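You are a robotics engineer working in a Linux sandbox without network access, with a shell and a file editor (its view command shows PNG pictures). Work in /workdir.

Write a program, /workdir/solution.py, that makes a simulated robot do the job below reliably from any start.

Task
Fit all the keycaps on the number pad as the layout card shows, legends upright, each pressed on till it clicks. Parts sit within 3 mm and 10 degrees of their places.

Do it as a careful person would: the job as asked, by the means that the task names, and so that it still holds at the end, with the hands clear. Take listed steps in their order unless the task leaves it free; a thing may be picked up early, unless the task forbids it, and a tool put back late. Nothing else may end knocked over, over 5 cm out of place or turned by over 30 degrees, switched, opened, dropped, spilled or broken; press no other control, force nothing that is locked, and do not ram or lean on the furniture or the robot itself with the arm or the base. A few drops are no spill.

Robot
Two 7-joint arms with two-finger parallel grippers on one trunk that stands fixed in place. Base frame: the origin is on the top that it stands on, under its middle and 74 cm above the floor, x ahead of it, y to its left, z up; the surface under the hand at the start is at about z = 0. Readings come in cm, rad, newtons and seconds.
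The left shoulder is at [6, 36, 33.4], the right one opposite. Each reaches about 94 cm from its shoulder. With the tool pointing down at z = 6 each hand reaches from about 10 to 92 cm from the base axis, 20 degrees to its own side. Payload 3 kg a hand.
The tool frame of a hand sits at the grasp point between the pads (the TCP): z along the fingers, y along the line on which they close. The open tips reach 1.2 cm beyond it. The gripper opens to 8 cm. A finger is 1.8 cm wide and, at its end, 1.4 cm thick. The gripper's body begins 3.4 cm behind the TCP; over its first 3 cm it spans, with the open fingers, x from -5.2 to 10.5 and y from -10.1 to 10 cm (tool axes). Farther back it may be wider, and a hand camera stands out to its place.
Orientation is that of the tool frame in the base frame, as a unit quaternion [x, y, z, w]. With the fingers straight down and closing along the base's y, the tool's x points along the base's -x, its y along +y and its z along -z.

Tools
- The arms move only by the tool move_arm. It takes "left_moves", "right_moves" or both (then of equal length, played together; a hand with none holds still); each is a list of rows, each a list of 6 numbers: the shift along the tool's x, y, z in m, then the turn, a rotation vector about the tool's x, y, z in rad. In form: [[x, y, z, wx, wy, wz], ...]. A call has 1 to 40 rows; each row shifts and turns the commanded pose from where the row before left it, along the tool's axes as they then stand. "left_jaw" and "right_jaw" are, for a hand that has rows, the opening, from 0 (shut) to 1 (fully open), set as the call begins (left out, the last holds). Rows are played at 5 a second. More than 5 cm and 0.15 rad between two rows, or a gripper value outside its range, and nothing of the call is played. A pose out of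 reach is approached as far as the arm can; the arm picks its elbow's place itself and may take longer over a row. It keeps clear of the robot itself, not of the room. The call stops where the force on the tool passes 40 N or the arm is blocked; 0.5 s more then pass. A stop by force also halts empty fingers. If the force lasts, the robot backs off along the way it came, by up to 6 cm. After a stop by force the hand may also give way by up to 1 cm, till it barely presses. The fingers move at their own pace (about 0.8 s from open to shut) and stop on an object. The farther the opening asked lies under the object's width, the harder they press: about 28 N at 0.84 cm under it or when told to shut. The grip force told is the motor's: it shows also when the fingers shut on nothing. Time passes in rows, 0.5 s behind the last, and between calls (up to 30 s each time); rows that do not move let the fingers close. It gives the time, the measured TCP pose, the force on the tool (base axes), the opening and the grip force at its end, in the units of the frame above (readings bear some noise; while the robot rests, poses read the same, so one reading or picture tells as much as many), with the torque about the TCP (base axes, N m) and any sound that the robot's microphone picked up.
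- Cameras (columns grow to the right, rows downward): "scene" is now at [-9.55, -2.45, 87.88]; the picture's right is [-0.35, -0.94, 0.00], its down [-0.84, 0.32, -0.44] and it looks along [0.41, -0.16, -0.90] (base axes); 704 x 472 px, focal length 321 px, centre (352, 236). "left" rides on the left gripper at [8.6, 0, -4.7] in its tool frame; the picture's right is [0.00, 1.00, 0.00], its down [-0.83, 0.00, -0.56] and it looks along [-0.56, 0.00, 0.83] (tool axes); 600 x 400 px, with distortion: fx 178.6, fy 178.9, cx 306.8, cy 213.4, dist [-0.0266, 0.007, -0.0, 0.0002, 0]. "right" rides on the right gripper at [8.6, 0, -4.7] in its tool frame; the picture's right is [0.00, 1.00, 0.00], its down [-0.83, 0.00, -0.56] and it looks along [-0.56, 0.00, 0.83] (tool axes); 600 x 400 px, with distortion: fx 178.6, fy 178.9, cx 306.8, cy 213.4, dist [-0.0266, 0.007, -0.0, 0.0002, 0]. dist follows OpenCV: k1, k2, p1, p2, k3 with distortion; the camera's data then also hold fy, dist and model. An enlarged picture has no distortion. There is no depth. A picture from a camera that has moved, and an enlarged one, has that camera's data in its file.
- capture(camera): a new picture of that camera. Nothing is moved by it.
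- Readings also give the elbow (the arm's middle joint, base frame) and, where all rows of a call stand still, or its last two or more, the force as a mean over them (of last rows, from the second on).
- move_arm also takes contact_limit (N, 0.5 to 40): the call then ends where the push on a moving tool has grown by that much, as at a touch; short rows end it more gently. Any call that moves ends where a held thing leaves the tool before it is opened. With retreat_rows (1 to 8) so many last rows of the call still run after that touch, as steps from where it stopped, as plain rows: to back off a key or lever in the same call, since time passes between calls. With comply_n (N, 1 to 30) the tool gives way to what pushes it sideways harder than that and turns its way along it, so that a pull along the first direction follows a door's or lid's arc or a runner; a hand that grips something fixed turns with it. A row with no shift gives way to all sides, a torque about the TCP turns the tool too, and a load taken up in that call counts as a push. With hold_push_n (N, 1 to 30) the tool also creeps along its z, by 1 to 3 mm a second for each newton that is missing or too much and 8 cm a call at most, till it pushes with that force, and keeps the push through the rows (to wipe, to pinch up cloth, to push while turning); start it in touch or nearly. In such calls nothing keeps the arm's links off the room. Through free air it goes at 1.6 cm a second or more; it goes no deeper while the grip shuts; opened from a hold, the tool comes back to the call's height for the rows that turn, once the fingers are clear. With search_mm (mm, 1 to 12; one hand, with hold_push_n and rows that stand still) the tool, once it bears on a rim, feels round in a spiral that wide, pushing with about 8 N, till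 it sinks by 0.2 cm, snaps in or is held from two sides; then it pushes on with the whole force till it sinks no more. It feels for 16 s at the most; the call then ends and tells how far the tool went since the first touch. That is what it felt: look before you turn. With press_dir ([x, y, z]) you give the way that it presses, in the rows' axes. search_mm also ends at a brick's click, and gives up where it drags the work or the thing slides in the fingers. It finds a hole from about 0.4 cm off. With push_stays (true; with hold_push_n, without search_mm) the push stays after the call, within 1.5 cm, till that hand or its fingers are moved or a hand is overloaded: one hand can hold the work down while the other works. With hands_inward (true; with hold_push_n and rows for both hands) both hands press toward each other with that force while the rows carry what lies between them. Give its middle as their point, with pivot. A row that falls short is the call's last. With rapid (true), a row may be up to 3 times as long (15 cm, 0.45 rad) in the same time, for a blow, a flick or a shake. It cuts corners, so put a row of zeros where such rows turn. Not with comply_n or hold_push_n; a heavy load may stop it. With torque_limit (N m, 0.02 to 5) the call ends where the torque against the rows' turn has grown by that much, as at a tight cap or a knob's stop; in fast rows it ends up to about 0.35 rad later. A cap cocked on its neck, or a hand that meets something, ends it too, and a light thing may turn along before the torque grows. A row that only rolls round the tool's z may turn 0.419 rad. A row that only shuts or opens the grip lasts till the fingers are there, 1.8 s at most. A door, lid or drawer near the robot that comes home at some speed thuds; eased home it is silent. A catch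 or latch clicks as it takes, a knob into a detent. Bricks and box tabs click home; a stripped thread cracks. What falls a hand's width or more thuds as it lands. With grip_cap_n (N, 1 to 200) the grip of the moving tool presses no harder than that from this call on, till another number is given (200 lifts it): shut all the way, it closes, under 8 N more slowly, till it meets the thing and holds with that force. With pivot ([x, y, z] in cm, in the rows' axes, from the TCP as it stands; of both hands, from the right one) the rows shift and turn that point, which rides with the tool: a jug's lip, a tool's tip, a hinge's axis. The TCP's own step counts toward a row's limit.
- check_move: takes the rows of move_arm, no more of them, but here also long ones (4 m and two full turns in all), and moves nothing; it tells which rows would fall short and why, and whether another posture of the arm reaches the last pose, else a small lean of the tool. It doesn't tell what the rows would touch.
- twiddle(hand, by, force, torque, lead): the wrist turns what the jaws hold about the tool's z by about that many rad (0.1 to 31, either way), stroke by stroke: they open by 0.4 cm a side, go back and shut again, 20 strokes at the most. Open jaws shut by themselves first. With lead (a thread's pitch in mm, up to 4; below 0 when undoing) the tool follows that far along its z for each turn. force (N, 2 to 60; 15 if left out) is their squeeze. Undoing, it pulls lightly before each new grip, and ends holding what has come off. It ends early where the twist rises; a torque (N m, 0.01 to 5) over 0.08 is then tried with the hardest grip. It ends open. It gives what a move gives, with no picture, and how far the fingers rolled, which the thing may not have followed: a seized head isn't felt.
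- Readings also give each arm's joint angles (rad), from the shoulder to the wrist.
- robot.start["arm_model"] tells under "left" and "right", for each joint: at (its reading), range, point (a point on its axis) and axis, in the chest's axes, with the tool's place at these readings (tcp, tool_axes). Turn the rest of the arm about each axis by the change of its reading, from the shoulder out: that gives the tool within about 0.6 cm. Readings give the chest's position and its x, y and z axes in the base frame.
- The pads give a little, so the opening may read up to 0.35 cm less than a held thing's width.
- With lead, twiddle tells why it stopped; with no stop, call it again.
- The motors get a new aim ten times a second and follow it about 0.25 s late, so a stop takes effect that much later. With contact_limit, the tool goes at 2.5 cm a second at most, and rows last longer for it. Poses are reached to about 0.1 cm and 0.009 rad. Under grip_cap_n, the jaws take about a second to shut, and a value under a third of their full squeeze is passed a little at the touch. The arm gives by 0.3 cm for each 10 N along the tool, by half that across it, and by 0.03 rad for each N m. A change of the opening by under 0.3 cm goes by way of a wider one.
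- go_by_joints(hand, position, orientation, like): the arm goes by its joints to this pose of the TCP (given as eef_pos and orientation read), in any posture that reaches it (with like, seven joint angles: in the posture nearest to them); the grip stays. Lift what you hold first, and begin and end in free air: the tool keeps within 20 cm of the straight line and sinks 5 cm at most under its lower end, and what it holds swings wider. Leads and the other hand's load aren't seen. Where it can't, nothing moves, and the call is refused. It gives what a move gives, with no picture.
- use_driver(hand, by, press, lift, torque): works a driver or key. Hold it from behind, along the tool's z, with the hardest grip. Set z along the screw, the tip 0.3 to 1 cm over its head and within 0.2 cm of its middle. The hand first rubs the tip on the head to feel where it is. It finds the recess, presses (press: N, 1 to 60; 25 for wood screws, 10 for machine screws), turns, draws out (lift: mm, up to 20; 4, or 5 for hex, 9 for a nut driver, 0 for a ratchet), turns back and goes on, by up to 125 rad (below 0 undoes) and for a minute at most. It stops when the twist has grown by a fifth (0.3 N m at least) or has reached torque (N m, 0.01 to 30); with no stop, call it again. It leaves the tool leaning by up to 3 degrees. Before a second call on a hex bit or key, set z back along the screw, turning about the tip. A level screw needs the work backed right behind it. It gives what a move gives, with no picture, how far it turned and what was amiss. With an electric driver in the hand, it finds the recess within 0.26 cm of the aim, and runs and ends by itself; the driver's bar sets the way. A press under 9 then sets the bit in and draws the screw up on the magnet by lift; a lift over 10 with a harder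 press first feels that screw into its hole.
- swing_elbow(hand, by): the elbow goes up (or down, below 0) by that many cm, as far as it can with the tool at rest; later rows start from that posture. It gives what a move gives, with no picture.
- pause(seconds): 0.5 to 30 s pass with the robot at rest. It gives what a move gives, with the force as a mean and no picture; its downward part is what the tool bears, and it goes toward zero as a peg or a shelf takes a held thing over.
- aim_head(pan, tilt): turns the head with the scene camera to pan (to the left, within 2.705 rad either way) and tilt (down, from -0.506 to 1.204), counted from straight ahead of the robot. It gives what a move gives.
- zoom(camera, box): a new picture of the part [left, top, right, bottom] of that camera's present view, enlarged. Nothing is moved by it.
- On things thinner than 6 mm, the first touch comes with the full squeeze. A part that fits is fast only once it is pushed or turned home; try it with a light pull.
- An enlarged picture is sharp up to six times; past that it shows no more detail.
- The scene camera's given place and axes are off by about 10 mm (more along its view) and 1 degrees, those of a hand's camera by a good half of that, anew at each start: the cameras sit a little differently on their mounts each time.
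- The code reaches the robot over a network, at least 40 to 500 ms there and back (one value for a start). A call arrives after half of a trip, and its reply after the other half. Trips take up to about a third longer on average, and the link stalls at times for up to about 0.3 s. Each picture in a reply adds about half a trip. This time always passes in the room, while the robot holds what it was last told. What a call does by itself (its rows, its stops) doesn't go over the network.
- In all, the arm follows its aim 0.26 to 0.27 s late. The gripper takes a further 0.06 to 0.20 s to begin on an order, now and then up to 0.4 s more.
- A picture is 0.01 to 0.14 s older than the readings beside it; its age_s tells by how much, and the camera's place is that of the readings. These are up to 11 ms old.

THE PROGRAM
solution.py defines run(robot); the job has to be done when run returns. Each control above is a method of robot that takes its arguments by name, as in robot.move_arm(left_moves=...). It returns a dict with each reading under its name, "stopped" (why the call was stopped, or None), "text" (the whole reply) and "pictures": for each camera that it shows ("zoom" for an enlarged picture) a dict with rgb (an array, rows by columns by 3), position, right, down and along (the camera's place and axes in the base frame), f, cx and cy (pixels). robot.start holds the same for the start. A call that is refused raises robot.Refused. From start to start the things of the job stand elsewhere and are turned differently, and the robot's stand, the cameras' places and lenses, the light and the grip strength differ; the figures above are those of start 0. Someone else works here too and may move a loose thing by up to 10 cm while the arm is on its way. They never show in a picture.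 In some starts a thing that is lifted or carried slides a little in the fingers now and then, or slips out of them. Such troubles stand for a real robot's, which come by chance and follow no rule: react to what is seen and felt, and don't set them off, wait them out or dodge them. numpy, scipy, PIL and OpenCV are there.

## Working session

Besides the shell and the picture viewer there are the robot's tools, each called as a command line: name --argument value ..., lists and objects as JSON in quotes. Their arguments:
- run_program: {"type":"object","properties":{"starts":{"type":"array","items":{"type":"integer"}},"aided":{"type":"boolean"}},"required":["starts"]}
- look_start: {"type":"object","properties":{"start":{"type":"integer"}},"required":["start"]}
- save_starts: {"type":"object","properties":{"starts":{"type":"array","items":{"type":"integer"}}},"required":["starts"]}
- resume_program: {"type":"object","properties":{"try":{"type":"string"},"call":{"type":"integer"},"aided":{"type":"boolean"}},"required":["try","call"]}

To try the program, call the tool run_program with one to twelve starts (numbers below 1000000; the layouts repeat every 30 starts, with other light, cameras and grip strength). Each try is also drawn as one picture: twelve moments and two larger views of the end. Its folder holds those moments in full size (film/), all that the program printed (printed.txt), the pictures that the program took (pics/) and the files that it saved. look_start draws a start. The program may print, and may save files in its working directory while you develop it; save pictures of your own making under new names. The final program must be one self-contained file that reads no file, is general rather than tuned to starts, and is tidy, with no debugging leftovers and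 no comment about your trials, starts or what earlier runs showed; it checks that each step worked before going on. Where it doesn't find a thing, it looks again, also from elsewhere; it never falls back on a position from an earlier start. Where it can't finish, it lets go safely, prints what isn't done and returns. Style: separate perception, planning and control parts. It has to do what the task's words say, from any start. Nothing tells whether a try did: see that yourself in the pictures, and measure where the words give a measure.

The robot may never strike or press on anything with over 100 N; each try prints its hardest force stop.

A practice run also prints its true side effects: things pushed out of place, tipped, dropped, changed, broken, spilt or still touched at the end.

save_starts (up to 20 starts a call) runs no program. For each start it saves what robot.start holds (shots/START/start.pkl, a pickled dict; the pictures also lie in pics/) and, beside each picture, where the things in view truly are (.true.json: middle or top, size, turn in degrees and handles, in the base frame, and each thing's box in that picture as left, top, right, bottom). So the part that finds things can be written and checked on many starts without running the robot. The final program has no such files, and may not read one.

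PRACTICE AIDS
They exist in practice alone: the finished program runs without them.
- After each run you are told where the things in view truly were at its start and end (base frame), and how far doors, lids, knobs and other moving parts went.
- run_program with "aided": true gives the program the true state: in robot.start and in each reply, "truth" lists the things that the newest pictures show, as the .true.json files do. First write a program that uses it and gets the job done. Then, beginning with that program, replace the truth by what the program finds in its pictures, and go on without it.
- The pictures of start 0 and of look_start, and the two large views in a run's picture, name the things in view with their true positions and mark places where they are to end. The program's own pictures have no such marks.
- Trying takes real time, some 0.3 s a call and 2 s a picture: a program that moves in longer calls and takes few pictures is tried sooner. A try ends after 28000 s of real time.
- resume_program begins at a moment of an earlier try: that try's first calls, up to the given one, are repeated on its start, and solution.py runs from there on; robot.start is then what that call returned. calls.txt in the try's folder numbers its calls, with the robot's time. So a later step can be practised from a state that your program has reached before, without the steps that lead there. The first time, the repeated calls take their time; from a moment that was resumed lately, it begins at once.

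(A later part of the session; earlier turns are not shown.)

```bash
cd /workdir; cat src/p2.py
```

```text
# ======================================================================================
# Planning
# ======================================================================================

# A hand's pose is an array: the TCP's x, y, z, its yaw, and its pitch from pointing down.
# At yaw 0 the camera is on the robot's side; a pitch above 0 raises the camera.
SHOULDERS = {'left': np.array([6.0, 36.0, 33.4]), 'right': np.array([6.0, -36.0, 33.4])}
OUTWARD = {'left': 1, 'right': -1}
CENTRE = np.array([28.0, 0, 0])

# Parts of the hand, in the tool's axes.
CAMERA = np.array([8.6, 0, -4.7])
TIPS = np.array([0, 0, 1.2])
PINCH = np.array([-0.7, 0, 1.2])
PRESS = np.array([-0.9, 0, 1.2])

PITCH = 15  # leaning thus, the fingers dip between seated caps with a corner only
GRIP_DEPTH = 0.4
SIGHTING = 4.5  # this far back from a grip, the hand's camera sees the cap best
FULL_OPENING, FINGER_PLAY = 7.9, 0.8
EMPTY = 0.6  # fingers that shut farther than this hold no cap
CLEAR_LEVEL = 4.6  # whatever travels over the work top stays above this
TENT_HEIGHT, TENT_DEPTH, TENT_MARGIN = 27.0, 19.5, 1.3
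BOARD_PARTS_TOP = 2.6
FINGER_FLOOR = PRESSED_TOP - 0.08  # seated caps give way to a finger down to here


def attitude(yaw, pitch):
    return spin(yaw) * Rotation.from_quat([0, 1, 0, 0]) * Rotation.from_euler('y', pitch, degrees=True)


def pose_at(point, yaw, pitch, part):
    """The hand's pose that brings a part of it to a point."""
    return np.r_[point - attitude(yaw, pitch).apply(part), yaw, pitch]


def parts_at(pose, parts):
    return attitude(*pose[3:]).apply(parts) + pose[:3]


def raised(pose, by, slant=0):
    """The pose raised; with a slant also moved backward, by so much for each cm."""
    return pose + np.r_[by * spin(pose[3]).apply([slant, 0, 1]), 0, 0]


def drawn_back(pose, by):
    """The pose drawn back along the fingers, and raised clear of the work."""
    pose = np.r_[parts_at(pose, [0, 0, -by]), pose[3:]]
    return raised(pose, max(0, CLEAR_LEVEL - parts_at(pose, finger_points(0))[:, 2].min()))


def box_points(xs, ys, zs):
    return np.array(np.meshgrid(xs, ys, zs)).reshape(3, -1).T


def finger_points(opening):
    half = np.vstack([box_points([-0.9, 0, 0.9], opening / 2 + np.array([0, 0.7, 1.4]), [1.2]),
                      box_points([-0.9, 0.9], opening / 2 + np.array([0, 1.6]), [0.2]),
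                      box_points([-0.9, 0, 0.9], [opening / 2 + 1.9], [-0.7]),
                      box_points([-1, 0, 1], [opening / 2 + 2.6], [-3.4])])
    return np.vstack([half, half * [1, -1, 1]])


HAND = np.vstack([box_points([-2.4, 2.4], np.linspace(-10.3, 10.3, 13), [-3.4]),
                  box_points([-3.2, 3.2], np.linspace(-10.3, 10.3, 13), [-6.5, -10]),
                  box_points([-5.2], np.linspace(-2.6, 2.6, 5), [-4.47, -5.6, -6.8, -8.2, -10]),
                  box_points([7.4, 9.6], [-1.4, 0, 1.4], [-4.0]), box_points([10.9], [-1.4, 0, 1.4], [-5.5, -7.5]),
                  [(5.2 * np.cos(a), 5.2 * np.sin(a), z) for a in np.radians(range(0, 360, 30))
                   for z in range(-28, -11, 4)]])
# The robot keeps these points of the hand that far from the arms' columns, and 6 cm less from the mast.
GUARDED = np.array([[0, 0, -6.3], [0, 0, -20], [9.85, 1.1, -4.75], [9.85, -1.1, -4.75],
                    [0, 8.4, -5.5], [0, -8.4, -5.5]])
GUARDS = [15.6, 15.0, 10.2, 10.2, 12.4, 12.4]
FINGER_GUARD = [1.2, 1.8, 2.7, 3.7], [11.1, 11.85, 12.6, 12.95]  # the same for the fingers, by their height
POSTS = np.array([SHOULDERS['left'][:2], SHOULDERS['right'][:2], [-2, 0]])
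POST_RELIEF = np.array([0, 0, 6])
BRACKET = np.array([[0, 0, 11.1], [7.6, 2.7, 1.5]])  # juts out from the mast: its middle and half its size


def post_gap(pose, opening=2.0):
    """How much nearer to its columns the robot would let the hand come."""
    points = parts_at(pose, np.vstack([GUARDED, [[-0.9, way * (opening / 2 + 0.7), -0.5] for way in (1, -1)]]))
    guards = np.r_[GUARDS, np.interp(points[-2:, 2], *FINGER_GUARD)]
    return (np.linalg.norm(points[:, :2] - POSTS[:, None], axis=2) + POST_RELIEF[:, None] - guards).min()


def from_post(point):
    """A point's offset from the nearest column."""
    offsets = point[:2] - POSTS
    return offsets[(np.linalg.norm(offsets, axis=1) + POST_RELIEF).argmin()]


def bracket_gap(points):
    beyond = abs(points - BRACKET[0]) - BRACKET[1]
    return np.linalg.norm(np.maximum(beyond, 0), axis=1) + np.minimum(beyond.max(1), 0)


def in_sight(pose, point):
    """Whether the hand's camera looks past the mast's bracket to a point."""
    return bracket_gap(np.linspace(parts_at(pose, CAMERA), point, 25)).min() > 0.7


def unit(vector):
    return vector / (np.linalg.norm(vector) + 1e-9)


def lifted(pose, by):
    """The pose raised; beside the robot's columns, which would hold the hand back, also shifted away from them."""
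    return pose + by * np.r_[0.2 * (post_gap(pose) < 1) * unit(from_post(pose)), 1, 0, 0]


def tent_gap(points, foot):
    """How far the points stay from a folded card that stands behind its foot line."""
    along = unit(foot[1] - foot[0])
    offset = points[:, :2] - foot.mean(0)
    sideways = abs(offset @ along) - np.linalg.norm(foot[1] - foot[0]) / 2
    depth = abs(offset @ [along[1], -along[0]] - TENT_DEPTH / 2)
    slope = TENT_DEPTH / 2 / TENT_HEIGHT
    front = (depth - slope * (TENT_HEIGHT - points[:, 2])) / np.hypot(1, slope)
    return np.hypot(np.maximum(front, 0), np.maximum(sideways, 0)) + np.minimum(np.maximum(front, sideways), 0)


class Bench:
    """What stands on the work top: the folded cards, and the low things as upright blocks."""

    def __init__(self, tents, trays, boards, pad, seated, caps):
        self.tents, self.pad, self.caps = tents, pad, caps
        blocks = [('tray', tray.place([0, 0], TRAY_FLOOR), tray.yaw, [8.7, 8.7]) for tray in trays]
        blocks += [('rim', tray.place(8.7 * spin(side).apply([1, 0, 0])[:2], 0.9), tray.yaw + side, [0.6, 9.2])
                   for tray in trays for side in (0, 90, 180, 270)]
        blocks += [('board', board.place([0, 0], level), board.yaw, sides / 2 - inset)
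                   for board, sides in boards for level, inset in ((0.65, -0.2), (BOARD_PARTS_TOP, 1.1))]
        blocks += [('pad', pad.place([0, 0.45], 1.6), pad.yaw, [4.6, 5.95]),
                   ('stems', pad.place([0, 0], STEM_LEVEL), pad.yaw, [3.7, 4.65])]
        blocks += [('seated', pad.place(KEY_XY[key], FINGER_FLOOR), pad.yaw, 0.95 + cap_size(key) / 2)
                   for key in seated]
        for key, cap in caps.items():
            shape = spin(-cap.yaw).apply(cap.points - cap.middle)
            blocks.append((str(key), cap.middle + [0, 0, shape[:, 2].max()], cap.yaw, abs(shape[:, :2]).max(0) + 0.05))
        self.names, self.tops, yaws, self.halves = (np.array(column) for column in zip(*blocks))
        self.axes = Rotation.from_euler('z', yaws[:, None], degrees=True).as_matrix()[:, :2, :2]

    def covering(self, points):
        """For each point, which blocks it lies over."""
        local = np.einsum('nmi,mij->nmj', np.atleast_2d(points)[:, None, :2] - self.tops[:, :2], self.axes)
        return (abs(local) < self.halves).all(2)

    def over(self, name, point):
        return self.covering(point)[0, self.names == name].any()

    def floor(self, point):
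        return TRAY_FLOOR if self.over('tray', point) else 0.0

    def height(self, points, but=None):
        """The level of what lies under each point, leaving out one block: the stems, or a key's loose cap."""
        return np.where(self.covering(points) & (self.names != str(but)), self.tops[:, 2], 0).max(1)

    def shortfall(self, pose, openings, key, slant=0):
        """How much higher a hand that goes down to a cap must stay to clear all else."""
        points = parts_at(pose, np.vstack([HAND, *map(finger_points, openings)]))
        points = points[points[:, 2] < 6]
        points = np.vstack([points + (raised(pose, by, slant) - pose)[:3] for by in ((0, 0.6, 1.2) if slant else (0,))])
        return (self.height(points, key) + 0.15 - points[:, 2]).max()

    def room(self, pose, opening=3.0):
        """The hand's room, beyond the margins, from the standing cards and the robot's fixed parts."""
        points = parts_at(pose, np.vstack([HAND, finger_points(opening)]))
        return min(3 * post_gap(pose, opening), 2 * (bracket_gap(points).min() - 0.6),
                   *(tent_gap(points, foot).min() - TENT_MARGIN for foot in self.tents))

    def slides(self, cap, shift):
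        """Whether a cap can be pushed that far without running into something."""
        front = cap.points[(cap.points - cap.middle) @ shift > 0]
        return self.height(np.vstack([front + shift / 2, front + shift]), cap.key).max() < cap.points[:, 2].min() + 0.3

    def free(self, points):
        """Whether a loose cap's middle could be at the points."""
        ground = self.height(points, 'stems')
        return points[:, 2] > np.where(ground == FINGER_FLOOR, SEATED_TOP, ground) + 0.3

    def places_round(self, point, reach):
        """Where the middle of a cap that has fallen near a point may be."""
        steps = np.arange(-reach, reach, 0.25)
        places = box_points(point[0] + steps, point[1] + steps, np.arange(0.5, 2.6, 0.25))
        places[:, 2] += self.height(places, 'stems')
        return places[places[:, 2] < self.height(places) + 1.8]

    def open_ground(self, point):
        """Whether a loose cap could lie at a point."""
        ground = np.array([[point[0], point[1], 0], [point[0] - 8, point[1], 0]])
        return (0 < point[0] < 58 and abs(point[1]) < 50 and self.height(point)[0] != BOARD_PARTS_TOP
                and all(tent_gap(ground, foot).min() > -0.5 for foot in self.tents))


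def wrist_yaw(side, point, yaw):
    """That yaw as the wrist can take it at a point, and its margin to the wrist's stops."""
    offset = point[:2] - SHOULDERS[side][:2]
    easiest = np.degrees(np.arctan2(offset[1], offset[0])) - 45 * OUTWARD[side]
    turn = wrap(yaw - easiest)
    return easiest + turn, 164 - abs(turn)


def for_arm(side, pose):
    return np.r_[pose[:3], wrist_yaw(side, pose, pose[3])[0], pose[4]]


def strain(side, pose):
    """How awkward a pose is for an arm: 0 is easy, infinite is out of the question."""
    root = parts_at(pose, [0, 0, -20.7])
    along = (pose[:3] - root) / 20.7
    crank = (SHOULDERS[side] - root) * [1, 1, 0]
    crank = unit(crank - along * (crank @ along))
    reach, margin = np.linalg.norm(root + 8.8 * crank - SHOULDERS[side]), wrist_yaw(side, pose, pose[3])[1]
    if not 21.5 < reach < 70.5 or margin < 6 or crank[2] < -0.5:
        return np.inf
    return max(0, 30 - reach) / 6 + max(0, reach - 60) / 6 + max(0, 60 - margin) / 30 + 3 * max(0, -0.3 - crank[2])


def routes(bench, start, goal):
    """Ways from one pose to another that keep clear of the tall things, simplest first."""
    def shifted(pose, x, y, lift):
        aside = (parts_at(pose, [0, 0, 10]) - pose[:3])[:2]
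        return np.r_[x + aside[0], y + aside[1], max(start[2], goal[2]) + lift, pose[3:]]

    ends = start, goal
    backs = [drawn_back(pose, 8) for pose in ends]
    between = np.clip((start[1] + goal[1]) / 2, -8, 8)
    ways = [[], [shifted(pose, min(pose[0], 31), pose[1], 0) for pose in ends],
            [shifted(pose, 26, between, 2) for pose in ends], backs,
            [backs[0], *(shifted(pose, 26, between, 10) for pose in ends), backs[1]],
            [raised(pose, max(0, TENT_HEIGHT + 5 - pose[2])) for pose in ends]]
    least = min(0, bench.room(start) - 0.1, bench.room(goal) - 0.1)
    for way in ways:
        poses = [start] + way + [goal]
        if all(bench.room(pose) > least for a, b in zip(poses, poses[1:])
               for pose in np.linspace(a, b, 2 + int(abs(a - b)[:3].max() / 2 + abs(a - b)[3:].max() / 10))):
            yield poses[1:]


def cheapest_first(options):
    return sorted((option for option in options if option[0] < np.inf), key=lambda option: option[0])


# ---- taking and laying down caps -----------------------------------------------------

@dataclass
class Grip:
    """A way to take a cap."""
    twist: float  # the hand's yaw against the cap's
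    pitch: float
    width: float  # of the cap between the fingers
    part: np.ndarray  # of the fingers; it comes over the cap's middle
    level: float  # and lies that much higher
    slack: float  # by how much the shut fingers' opening may fall short of the width
    slant: float = 0  # of the way down to the cap and up again
    pushes: bool = False  # one finger only pushes the cap to the hand's middle

    @property
    def opening(self):
        return self.width + FINGER_PLAY + 2 * abs(self.part[1])

    @property
    def inset(self):
        """How far the fingers' low corners stay short of the cap's middle."""
        return np.linalg.norm((self.part - low_corner(self.pitch, 0))[::2])

    def holds(self, opening):
        return max(self.width - self.slack, EMPTY) < opening < self.width + min(self.slack + 0.02, 0.5)

    def pose(self, side, cap):
        return for_arm(side, pose_at(cap.middle + [0, 0, self.level], cap.yaw + self.twist, self.pitch, self.part))

    def outlook(self, pose):
        """From the pose that grips, the one that shows the cap beforehand."""
        return drawn_back(raised(pose, 1.5, self.slant), 0) if self.pitch > 40 else drawn_back(pose, SIGHTING)

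    def sights(self, side, cap):
        """Whether the cap can be measured from there."""
        return bool(cap.sighting) and self.pitch > -20 and in_sight(self.outlook(self.pose(side, cap)), cap.middle)


def carrying_pose(pose, held):
    """The pose raised till the held cap is clear of the work."""
    lowest = parts_at(pose, np.vstack([held.points, finger_points(0)]))[:, 2].min()
    return lifted(pose, max(0, CLEAR_LEVEL + 0.4 - lowest))


def hover_pose(pose, key):
    """From the pose that lays a cap on its stem, the one that shows the stem beneath it."""
    return drawn_back(raised(pose, 2.0), 1.2 + 0.8 * cap_size(key).sum())


def seating_grips(bench, side, cap):
    """Shallow grips with which the arm can put the cap straight on its stem, with their costs."""
    for twist in (0, 90, 180, 270):
        extra = cap_size(cap.key)[0 if twist % 180 else 1]
        grip = Grip(twist, PITCH, 1.4 + extra, PINCH, CAP_HEIGHT / 2 - GRIP_DEPTH, 0.08)
        take, put = grip.pose(side, cap), grip.pose(side, bench.pad.cap(cap.key))
        room = min(bench.room(pose, grip.opening) for pose in (take, raised(take, 3), put))
        if room > 0 and bench.shortfall(take, [grip.opening], cap.key) < 0 and grip.sights(side, cap):
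            yield (strain(side, take) + strain(side, put) + max(0, 4 - room) / 2 + extra
                   + abs(take[3] - put[3]) / 400), grip


def in_hand(cap, position, turn):
    """A cap in the frame of a tool that has shut on it."""
    held = Cap(cap.key, turn.inv().apply(cap.position - position), turn.inv() * cap.turn)
    held.position[1] -= held.middle[1]
    return held


def righting_pitch(held):
    """The hand's pitch that sets a held cap down most upright, and the tilt that is left."""
    pitches = np.arange(-28, 51)
    ups = np.array([np.sin(np.radians(pitches)), 0 * pitches, -np.cos(np.radians(pitches))])
    drops = (held.points @ ups).min(0) - (finger_points(0) @ ups).min(0)
    tilts = np.degrees(np.arccos(np.clip(held.turn.apply([0, 0, 1]) @ ups, -1, 1)))
    best = (tilts + 360 * (drops > 0.3)).argmin()
    return pitches[best], tilts[best]


def low_corner(pitch, inset):
    """The point of the fingers that lies level with their lowest corner, that far in from it."""
    return TIPS + np.sign(pitch) * (attitude(0, pitch).inv().apply([-inset, 0, 0]) - [0.9, 0, 0])


def deep_grips(cap, twist, askew):
    """Grips in which the fingers bite with their low corners: whole tips would squeeze the cap out.

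    Beside the robot's columns the fingers lean far over, and may stand aside so that one of them draws the cap in.
    Leaning so, they can't hold a cap that stands askew, but still push it.
    """
    width = np.ptp(cap.points @ spin(cap.yaw + twist).apply([0, 1, 0])) + (0 if cap.sighting else 0.2)
    away = from_post(cap.middle)
    for pitch in (PITCH, -14, 28) + (40,) * int(askew < 16) + (-28,) * int(not cap.sighting or np.hypot(*away) < 12):
        yield Grip(twist, pitch, width, low_corner(pitch, 0.2), -0.1, 3)
    off_line = wrap(cap.yaw + twist - np.degrees(np.arctan2(away[1], away[0])))
    if np.linalg.norm(away) < GUARDS[0] and abs(off_line) < 52:
        widest = np.sign(off_line) * (FULL_OPENING - FINGER_PLAY - width) / 2
        for pitch, inset, share in product((32, 36, *range(41, 58, 2)), (0, 0.2, 0.4), (0, 0.5, 1)):
            if askew < 8 or share == 1 and abs(off_line) > 12:
                part = low_corner(pitch, inset) + [0, share * widest, 0]
                yield Grip(twist, pitch, width, part, -0.2, 3, pushes=askew >= 8)


def fit_in(bench, side, cap, grip):
    """Give a deep grip the slant and the level that clear what is round the cap; gives the room that is left."""
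    take = grip.pose(side, cap)
    gap = post_gap(take, grip.opening)
    if gap < -0.2 or grip.part[1] and not bench.slides(cap, attitude(*take[3:]).apply([0, -grip.part[1], 0])):
        return -np.inf
    for slant in (0, 0.7, 1.5) if grip.pitch > 30 else (0,):
        grip.slant = slant
        on_the_way = raised(take, 0.7, slant), raised(take, 1.5, slant), grip.outlook(take)
        if min(post_gap(pose, grip.opening) for pose in on_the_way) > min(gap, 0.4):
            break
    openings = np.linspace(grip.opening, grip.width, 1 + int(2 * abs(grip.part[1])))
    grip.level += max(0, bench.shortfall(take, openings, cap.key, grip.slant))
    depth = cap.points[:, 2].max() - cap.middle[2] - grip.level
    if grip.level > 0.45 or depth < max(0.28, grip.inset * np.tan(np.radians(abs(grip.pitch))) + 0.1):
        return -np.inf
    take = grip.pose(side, cap)
    return min(bench.room(pose, grip.opening) for pose in (take, raised(take, 1.5, grip.slant), grip.outlook(take)))


def fetching_grips(bench, side, cap):
    """Ways to get a cap out of a tight place or to turn it over, with their costs."""
    axes = cap.turn.as_matrix()
    for twist in range(0, 360, 15):
        closing = spin(cap.yaw + twist).apply([0, 1, 0])
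        askew = np.degrees(np.arccos(min(abs(closing @ axes).max(), 1)))
        lengthwise = abs(closing @ axes[:, :2]) @ cap_size(cap.key) / KEY_PITCH
        if lengthwise > 0.6 and askew > 25:
            continue
        for grip in deep_grips(cap, twist, askew):
            room = fit_in(bench, side, cap, grip)
            if room <= -0.6:
                continue
            take = grip.pose(side, cap)
            cost = strain(side, take) + 1.5 * max(0, 2 - room) + 3 * grip.inset + abs(grip.pitch) / 40 + 4 * grip.level
            if grip.pushes:
                shift = -grip.part[1] * closing
                gain = np.linalg.norm(from_post(cap.middle + shift)) - np.linalg.norm(from_post(cap.middle))
                yield cost + 5.5 - 2 * gain - 0.4 * shift @ unit(CENTRE - cap.middle), grip
            else:
                tilt = righting_pitch(in_hand(cap, take[:3], attitude(*take[3:])))[1]
                yield cost + askew / 15 + abs(grip.part[1]) / 3 + tilt / 20 + lengthwise * axes[2, 2], grip


def free_spots(bench, key):
    """Level places in the middle of the work top, roomy ones and those off the trays first."""
    spots = box_points(np.arange(14, 38.0), np.arange(-24, 25.0), [0])
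    spots[:, 2] = bench.height(spots)
    level, room = spots[:, 2] <= TRAY_FLOOR, np.zeros(len(spots))
    for radius in np.arange(1, 5.1, 0.5):
        for angle in range(0, 360, 20):
            level &= bench.height(spots + spin(angle).apply([radius, 0, 0])) == spots[:, 2]
        room[level] = radius
    order = np.argsort(np.linalg.norm(spots - CENTRE, axis=1) / 10 + 3 * spots[:, 2] - room)
    return spread_out(spots[order][room[order] > 1.9 + cap_size(key).sum() / 2], 3)[:12]


def laying_poses(bench, side, held, opening, start):
    """Poses that set a held cap down on a free spot as upright as can be, best first."""
    pitch = righting_pitch(held)[0]
    options = []
    for rank, spot in enumerate(free_spots(bench, held.key)):
        for yaw in range(0, 360, 30):
            pose = for_arm(side, pose_at(spot, yaw, pitch, held.middle))
            pose = raised(pose, spot[2] - parts_at(pose, held.points)[:, 2].min())
            short, room = max(0, bench.shortfall(pose, [opening + 0.5], held.key)), bench.room(pose, opening)
            if short < 0.6 and room > 1:
                options.append((strain(side, pose) + rank / 4 + 3 * short + abs(pose[3] - start[3]) / 150
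                                + max(0, 6 - room) / 3, raised(pose, short)))
    return [pose for _, pose in cheapest_first(options)]


def pressing_poses(bench, side, cap):
    """Poses over a cap that lies on its stem, from which to look at it and press it, with their costs."""
    top = bench.pad.place(KEY_XY[cap.key], RESTING_LEVEL + CAP_HEIGHT + 2.5)
    for twist in (0, 90, 180, 270):
        pose = for_arm(side, pose_at(top, bench.pad.yaw + twist, PITCH, PRESS))
        if bench.room(raised(pose, -3)) > 0:
            yield strain(side, pose), pose


# ---- looking with a hand's camera ----------------------------------------------------

def spread_out(points, gap):
    """The points in their order, without those that lie near an earlier one."""
    kept = []
    for point in points:
        if all(np.linalg.norm(point - other) > gap for other in kept):
            kept.append(point)
    return kept


def round_about(frame, reach):
    return frame.x - reach, frame.x + reach, frame.y - reach, frame.y + reach


def looking_poses(bench, side, point, eyes, start):
    """Poses that bring the camera to one of the eyes (the earlier the better) with the point in sight."""
    options = []
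    for rank, eye in enumerate(eyes):
        for yaw in range(0, 360, 30):
            for pitch in (PITCH, 40):
                pose = for_arm(side, pose_at(point + eye, yaw, pitch, CAMERA))
                ray = attitude(*pose[3:]).inv().apply(-np.array(eye))
                if -1.0 < ray[0] / ray[2] < 0 and bench.room(pose) > 1.5 and in_sight(pose, point):
                    options.append((strain(side, pose) + rank + pitch / 25 + abs(pose[3] - start[3]) / 100, pose))
    return [pose for _, pose in cheapest_first(options)]


def overhead_poses(bench, side, point, height, start):
    inward = np.clip(CENTRE - point, -height, height) * [1, 1, 0]
    return looking_poses(bench, side, point, [share * inward + [0, 0, height] for share in (0, 0.35, 0.7)], start)[:10]


def calibration_poses(bench, side):
    """Groups of poses round the pad; one of each group is to be visited."""
    centre = bench.pad.place([0, 0], 0)
    easiest = wrist_yaw(side, centre, -100 * OUTWARD[side])[0]
    groups = []
    for turn, pitch, height, aside in ((120, 15, 12, 0), (60, 15, 15, 4), (60, 5, 10, -4), (0, 15, 9, 0),
                                       (-50, 25, 12, 4), (-50, 15, 15, -4), (-110, 15, 11, 0)):
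        group = []
        for share, draw_in, lift in ((1, 0, 0), (1, 0.4, 3), (0.7, 0.4, 3), (0.7, 0.8, 6), (0.3, 0.8, 6)):
            yaw = easiest + share * turn * OUTWARD[side]
            point = centre + spin(yaw).apply([2, aside, height + lift]) + draw_in * (CENTRE - centre)
            pose = np.r_[point, yaw, pitch]
            if bench.room(pose) > 2.5 and strain(side, pose) < np.inf:
                group.append(pose)
        groups.append(group)
    return groups
```

```bash
cd /workdir; sed -n 1,380p src/p3.py
```

```text
# ======================================================================================
# Control
# ======================================================================================

# An arm's way from over the work to behind the robot: its first joint's angle (rad) and its reach.
STATIONS = [(0.9, 45), (0, 45), (-1.1, 50), (-2.27, 58)]
# The robot's mast and columns hide these from the scene camera.
BLIND_SPOTS = np.array([(7.0, 0, 0), (18, 38, 0), (18, -38, 0)])
ATTEMPTS = 12  # for one cap, in one round of work
PATIENCE = 5  # after so many setbacks in a row, everything is found anew


class Setback(Exception):
    """A step did not work; the job goes on from what can be seen afterwards."""


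# A fit to a picture that shows nothing usable fails like any other step.
TROUBLES = Setback, ValueError, cv2.error


def zoom_box(view, point, radius):
    height, width = view.rgb.shape[:2]
    half = np.array([1.5, 1]) * radius * view.f / max((point - view.position) @ view.axes[:, 2], 1)
    half = np.minimum(half, [width / 2, height / 2])
    centre = np.clip(view.project(point), half, [width, height] - half)
    return [int(v) for v in np.r_[centre - half, centre + half]]


class Arm:
    """One arm with its gripper and camera."""

    def __init__(self, robot, side):
        self.robot, self.side = robot, side
        self.lens = robot.start['pictures'][side]
        self.camera_error = None
        self.held = None  # the cap between the fingers, in the tool's frame
        self.clicked = False
        self.parked = False
        self.pose = np.zeros(5)
        self.read(robot.start)
        self.resume()
        self.camera_offsets = [self.lens['position'] - self.at(CAMERA)]  # its stated place against the hand's readings

    def read(self, reply):
        self.position = np.array(reply[self.side + '_eef_pos'])
        self.turn = Rotation.from_quat(reply[self.side + '_orientation'])
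        self.opening = reply[self.side + '_opening']
        self.clicked |= any('heard' in line and ('snap' in line or 'click' in line)
                            for line in reply['text'].splitlines())

    def resume(self):
        """Take the measured pose for the commanded one."""
        y = self.turn.apply([0, 1, 0])
        yaw = np.degrees(np.arctan2(-y[0], y[1]))
        z = (spin(-yaw) * self.turn).apply([0, 0, 1])
        self.pose = np.r_[self.position, self.pose[3] + wrap(yaw - self.pose[3]), np.degrees(np.arctan2(-z[0], -z[2]))]
        self.aim = self.position, self.turn

    def at(self, part):
        return self.position + self.turn.apply(part)

    @property
    def cap(self):
        """The held cap in the base frame."""
        return Cap(self.held.key, self.at(self.held.position), self.turn * self.held.turn)

    def in_the_way(self):
        """Points round the fingers, and round the cap that they hold."""
        return np.vstack([self.at(finger_points(self.opening))] + ([self.cap.points] if self.held else []))

    def rows(self, poses, step, sweep):
        """Rows through the poses, each with the commanded pose that it leads to."""
        (position, turn), last, rows = self.aim, self.pose, []
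        for pose in poses:
            change = pose - last
            count = np.ceil(max(np.linalg.norm(change[:3]) / step, np.linalg.norm(change[3:]) / sweep))
            for between in np.linspace(last, pose, int(count) + 1)[1:]:
                shift = np.round(turn.inv().apply(between[:3] - position) / 100, 4)
                twist = np.round((turn.inv() * attitude(*between[3:])).as_rotvec(), 3)
                position, turn = position + 100 * turn.apply(shift), turn * Rotation.from_rotvec(twist)
                rows.append((np.r_[shift, twist].tolist(), (position, turn), between))
            last = pose
        return rows

    def reaches(self, poses):
        """How many of the poses the arm would get to, one after the other."""
        rows = [row for row, _, _ in self.rows(poses, 25, 50)]
        try:
            answer = self.robot.check_move(**{self.side + '_moves': rows})['text'] if rows else ''
        except self.robot.Refused:
            return 0
        if 'fall short' not in answer:
            return len(poses)
        first = int(re.search(r'\d+', answer + ' 0')[0])
        return sum(len(self.rows(poses[:count], 25, 50)) < first for count in range(1, len(poses)))

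    def move(self, poses, step=4.5, opening=None, still=0, **options):
        """Play the way through the poses; gives why it was stopped, or None."""
        rows = self.rows(poses, step, 7.5)
        rows += [([0.0] * 6, *(rows[-1][1:] if rows else (self.aim, self.pose)))] * still
        if opening is not None:
            options[self.side + '_jaw'] = float(opening) / 8
        for first in range(0, len(rows), 40):
            batch = rows[first:first + 40]
            try:
                reply = self.robot.move_arm(**{self.side + '_moves': [row for row, _, _ in batch]}, **options)
            except self.robot.Refused as refusal:
                raise Setback(f'a move was refused: {refusal}') from refusal
            self.read(reply)
            self.aim, self.pose = batch[-1][1:]
            if reply['stopped']:
                if 'contact_limit' not in options or 'measured' in reply['stopped']:
                    self.resume()
                return reply['stopped']
            if 'out of reach' in reply['text'] or np.linalg.norm(self.position - self.aim[0]) > 2:
                self.resume()
                break
        return None

    def travel(self, poses, step=4.5, **options):
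        """Go through free air, and make sure of arriving."""
        goal = poses[-1]
        for _ in range(3):
            stopped = self.move(poses, step, still=1, **options)
            if stopped:
                raise Setback(f'the {self.side} arm was {stopped}')
            gap = np.linalg.norm(self.position - goal[:3])
            if gap < 0.5 and (self.turn.inv() * attitude(*goal[3:])).magnitude() < 0.03:
                return
            if gap > 5 and len(poses) > 1:
                break
            self.resume()
            poses = [goal]
        raise Setback(f'the {self.side} arm fell short')

    def lower(self, by, force, step=0.1, slant=0):
        """Go down till something pushes back with that force; gives whether it did."""
        stopped = self.move([raised(self.pose, -by, slant)], step, contact_limit=force)
        if stopped:
            back = raised(self.pose, self.position[2] - self.pose[2], slant) - self.pose
            self.aim, self.pose = (self.aim[0] + back[:3], self.aim[1]), self.pose + back
        return bool(stopped)

    def settle(self, part, point, across, down, tries):
        """Creep till a part of the hand is that near to a point; gives whether it is."""
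        for left in range(tries, -1, -1):
            error = point - self.at(part)
            if np.hypot(*error[:2]) < across and abs(error[2]) < down:
                return True
            if left and self.move([self.pose + np.r_[0.6 * error, 0, 0]], 0.3):
                raise Setback('the hand was stopped at fine work')
        return False

    def set_fingers(self, opening):
        self.move([], opening=opening, still=3, grip_cap_n=8)

    def rise(self, level, step=4.5):
        """Go up to a level; where the robot holds the hand back, shift it away from the column or to the middle."""
        to_other_arm = np.linalg.norm(self.pose[:2] - SHOULDERS[self.side][:2] * [1, -1])
        for shift in (8 * (to_other_arm < 24 and self.pose[2] > 7), 2, 4, 6, 6):
            if self.pose[2] < level - 1:
                hemmed_in = self.pose[2] < 6 and post_gap(self.pose) < 2
                way = from_post(self.pose) if hemmed_in else (CENTRE - self.position)[:2]
                aside = self.pose + np.r_[shift * unit(way), 1.5, 0, 0]
                self.move([aside, raised(aside, level - aside[2])], step, still=1)
                self.resume()

    def swing(self, stations):
        """Swing the arm by its joints, high over everything, into a natural posture."""
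        self.rise(38)
        if self.position[2] < 12:
            raise Setback(f'the {self.side} hand could not be raised')
        for angle, reach in stations:
            bearing = -np.degrees(angle) * OUTWARD[self.side]
            pose = np.r_[SHOULDERS[self.side][:2] + spin(bearing).apply([reach, 0, 0])[:2], 40, bearing, 0]
            try:
                self.read(self.robot.go_by_joints(hand=self.side, position=pose[:3].tolist(),
                                                  orientation=attitude(*pose[3:]).as_quat().tolist(),
                                                  like=[angle, -0.1, 0, 2.0, 0, 1.2, 0]))
                self.pose = pose
                self.resume()
            except self.robot.Refused:
                self.travel([np.r_[pose[:3], wrist_yaw(self.side, pose, self.pose[3])[0], 0]])

    def look(self, point, radius):
        """An enlarged picture of what lies within the radius of a point."""
        eye = dict(self.lens, position=self.at(CAMERA), right=self.turn.apply([0, 1, 0]),
                   down=self.turn.apply([-0.83, 0, -0.56]), along=self.turn.apply([-0.56, 0, 0.83]))
        box = zoom_box(View(eye, self.camera_error), point, radius)
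        picture = self.robot.zoom(camera=self.side, box=box)['pictures']['zoom']
        self.camera_offsets.append(picture['position'] - self.at(CAMERA))
        return View(dict(picture, position=picture['position'] - np.median(self.camera_offsets, 0)), self.camera_error)


class Job:
    """The whole job: survey, calibrate, then fit one cap after the other."""

    def __init__(self, robot):
        self.robot = robot
        self.arms = [Arm(robot, side) for side in SHOULDERS]
        self.scene_map = SceneMap()
        self.legends = None
        self.pad = None
        self.tents, self.trays, self.boards = [], [], []
        self.glimpsed = {}  # loose caps as the scene camera has them
        self.measured = {}  # loose caps as a hand's camera has them
        self.seated = set()
        self.areas, self.spots = [], []  # where to look, from high up and closely: (key or None for any, point)
        self.tried = {key: [] for key in KEYS}  # the hand poses tried for a cap, and how much round them that rules out
        self.attempts = dict.fromkeys(KEYS, 0)
        self.pressed = set()  # caps that have been pressed where they were found

    @property
    def bench(self):
        caps = {key: replace(cap, position=np.r_[self.scene_map(cap.position), cap.position[2]])
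                for key, cap in self.glimpsed.items()}
        trays = [Frame(*self.scene_map([tray.x, tray.y]), tray.yaw) for tray in self.trays]
        boards = [(Frame(*self.scene_map([board.x, board.y]), board.yaw), sides) for board, sides in self.boards]
        return Bench([self.scene_map(foot) for foot in self.tents], trays, boards, self.pad, self.seated,
                     {**caps, **self.measured})

    @property
    def missing(self):
        held = {arm.held.key for arm in self.arms if arm.held}
        return set(KEYS) - self.seated - held - set(self.glimpsed) - set(self.measured)

    def colours(self, keys):
        return {key: self.legends[key].colour for key in keys}

    def forget(self, key):
        self.glimpsed.pop(key, None)
        self.measured.pop(key, None)

    def note(self, key, point):
        """Remember where to look first, should that cap go missing."""
        self.spots.insert(0, (key, point))
        self.areas.insert(0, (key, point * [1, 1, 0]))

    # ---- getting about ---------------------------------------------------------------

    def park(self, arm):
        if not arm.parked:
            arm.swing(STATIONS)
            arm.parked = True

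    def enter(self, arm):
        """Bring one arm over the work in a fresh posture, with the other out of its way."""
        for other in self.arms:
            if other is not arm:
                self.park(other)
        stations = STATIONS[-2::-1] if arm.parked else STATIONS[:1]
        arm.parked = False
        arm.swing(stations)

    def find_route(self, arm, goal, then=()):
        """A way to the goal from which the arm can go on through further poses, or None."""
        if arm.in_the_way()[:, 2].min() < CLEAR_LEVEL - 0.8:
            raise Setback('the hand is too low to travel')
        for way in routes(self.bench, arm.pose, goal):
            reached = arm.reaches(way + list(then))
            if reached >= len(way):
                return way if reached == len(way) + len(then) else None
        return None

    def go_to_any(self, arm, poses, **options):
        """Go to the first of the poses that there is a way to; gives whether there was one."""
        for pose in poses:
            way = self.find_route(arm, pose)
            if way:
                arm.travel(way, **options)
                return True
        return False

    # ---- looking with the scene camera -----------------------------------------------

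    def scene(self, pan=0.0, tilt=1.2):
        self.robot.aim_head(pan=pan, tilt=tilt)
        return View(self.robot.capture(camera='scene')['pictures']['scene'])

    def scene_zoom(self, box):
        return View(self.robot.zoom(camera='scene', box=[int(v) for v in box])['pictures']['zoom'])

    def read_card(self):
        for pan, tilt in ((0, 1.2), (0, 0.9), (0.4, 0.9), (-0.4, 0.9)):
            wide = self.scene(pan, tilt)
            box = find_chart(wide)
            if box is not None:
                wider = np.array(box) + np.array([-1, 0, 1, 0]) * (box[2] - box[0]) / 3
                self.legends = read_chart(self.scene_zoom(np.clip(wider, 0, wide.rgb.shape[1::-1] * 2)))
                if self.legends:
                    return
        raise Setback('the layout card could not be read')

    def survey(self, pan):
        """Look the work top over with both arms out of the picture; gives the pad as seen."""
        for arm in self.arms:
            self.park(arm)
        wide = self.scene(pan)
        self.tents = find_tents(wide) or self.tents
        tiles = [self.scene_zoom(zoom_box(wide, np.array([x, y, 1.0]), 12))
                 for x in (9, 28, 47) for y in (36, 12, -12, -36)]
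        pad = find_pad(tiles, self.colours(self.seated), (5, 48, -35, 35))
        if pad is None or not self.tents:
            raise Setback('the pad and the card were not both seen')
        trays, boards = find_flat_things(wide, pad)
        self.trays, self.boards = max(trays, self.trays, key=len), max(boards, self.boards, key=len)
        self.pad = Pad(*self.scene_map([pad.x, pad.y]), pad.yaw)
        self.glimpsed, self.measured = find_caps(tiles, self.legends, set(KEYS) - self.seated), {}
        self.areas, self.spots = [], []
        if self.missing:
            known = [pad.points] + [cap.points for cap in self.glimpsed.values()]
            odd = [np.r_[self.scene_map(spot), 0] for tile in tiles
                   for spot in odd_spots(tile, set(self.colours(self.missing).values()), known)]
            odd = sorted(filter(self.bench.open_ground, odd), key=lambda spot: np.linalg.norm(spot - CENTRE))
            self.areas = [(None, point) for point in spread_out([BLIND_SPOTS[0], *odd, *BLIND_SPOTS[1:]], 8)]
        return pad

    # ---- looking with a hand's camera ------------------------------------------------

    def calibrate(self, arm):
        """Learn how the hand's camera sits, from the pad's stems seen from all round."""
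        self.enter(arm)
        sightings = []
        for group in calibration_poses(self.bench, arm.side):
            if self.go_to_any(arm, group, opening=2.2):
                view = arm.look(self.pad.place([0, 0], STEM_LEVEL), 8.5)
                pad = find_pad([view], {}, round_about(self.pad, 6))
                stems = see_stems(view, pad, KEYS) if pad else {}
                if len(stems) >= 10:
                    self.pad = pad
                    sightings.append((view, stems))
        if len(sightings) < 4:
            raise Setback(f'the {arm.side} camera saw the pad from too few sides')
        error, pad, misfit = calibrate(sightings, self.pad)
        if misfit > 0.025:
            raise Setback(f'the {arm.side} camera could not be calibrated')
        arm.camera_error, self.pad = error, pad

    def look_over_pad(self, arm):
        """Find the pad anew from above; gives the keys whose stems or seated caps show."""
        centre = self.pad.place([0, 0], STEM_LEVEL)
        for height, radius in ((16, 8), (26, 17)):
            if self.go_to_any(arm, overhead_poses(self.bench, arm.side, centre, height, arm.pose), step=3):
                view = arm.look(centre, radius)
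                pad = find_pad([view], self.colours(self.seated), round_about(self.pad, radius - 4))
                if pad is not None:
                    pad, seen = track_pad(view, pad, self.seated, self.legends, arm.in_the_way())
                if pad is not None:
                    self.pad = pad
                    return seen
        raise Setback('the pad was not found')

    def arm_over(self, point, height):
        """Bring a hand's camera over a point; gives that arm."""
        for arm in sorted(self.arms, key=lambda arm: arm.parked):
            poses = overhead_poses(self.bench, arm.side, point, height, arm.pose)
            if poses and arm.parked:
                self.enter(arm)
            if self.go_to_any(arm, poses):
                return arm
        raise Setback('neither arm gets over the place')

    def scan(self, key, point):
        """Look an area over for spots where a missing cap may lie."""
        arm, bench = self.arm_over(point, 24), self.bench
        known = [self.pad.points, arm.in_the_way()] + [cap.points for cap in bench.caps.values()]
        spots = odd_spots(arm.look(point, 15), set(self.colours(self.missing).values()), known)
        spots = sorted(filter(bench.open_ground, spots), key=lambda spot: np.linalg.norm(spot - point))[:4]
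        if np.linalg.norm(self.pad.place([0, 0], 0) - point) < 20:
            spots.append(self.pad.place([0, 0], STEM_LEVEL))
        self.spots += [(key, spot) for spot in spots]

    def inspect(self, point):
        """Find the missing caps that lie at a spot, from above and then from one side after the other."""
        reach = 7 if self.bench.over('pad', point) else 2
        arm = self.arm_over(point, 16)
        views = [arm.look(point, reach + 2)]
        if self.spot_upright(views[0]):
            return
```

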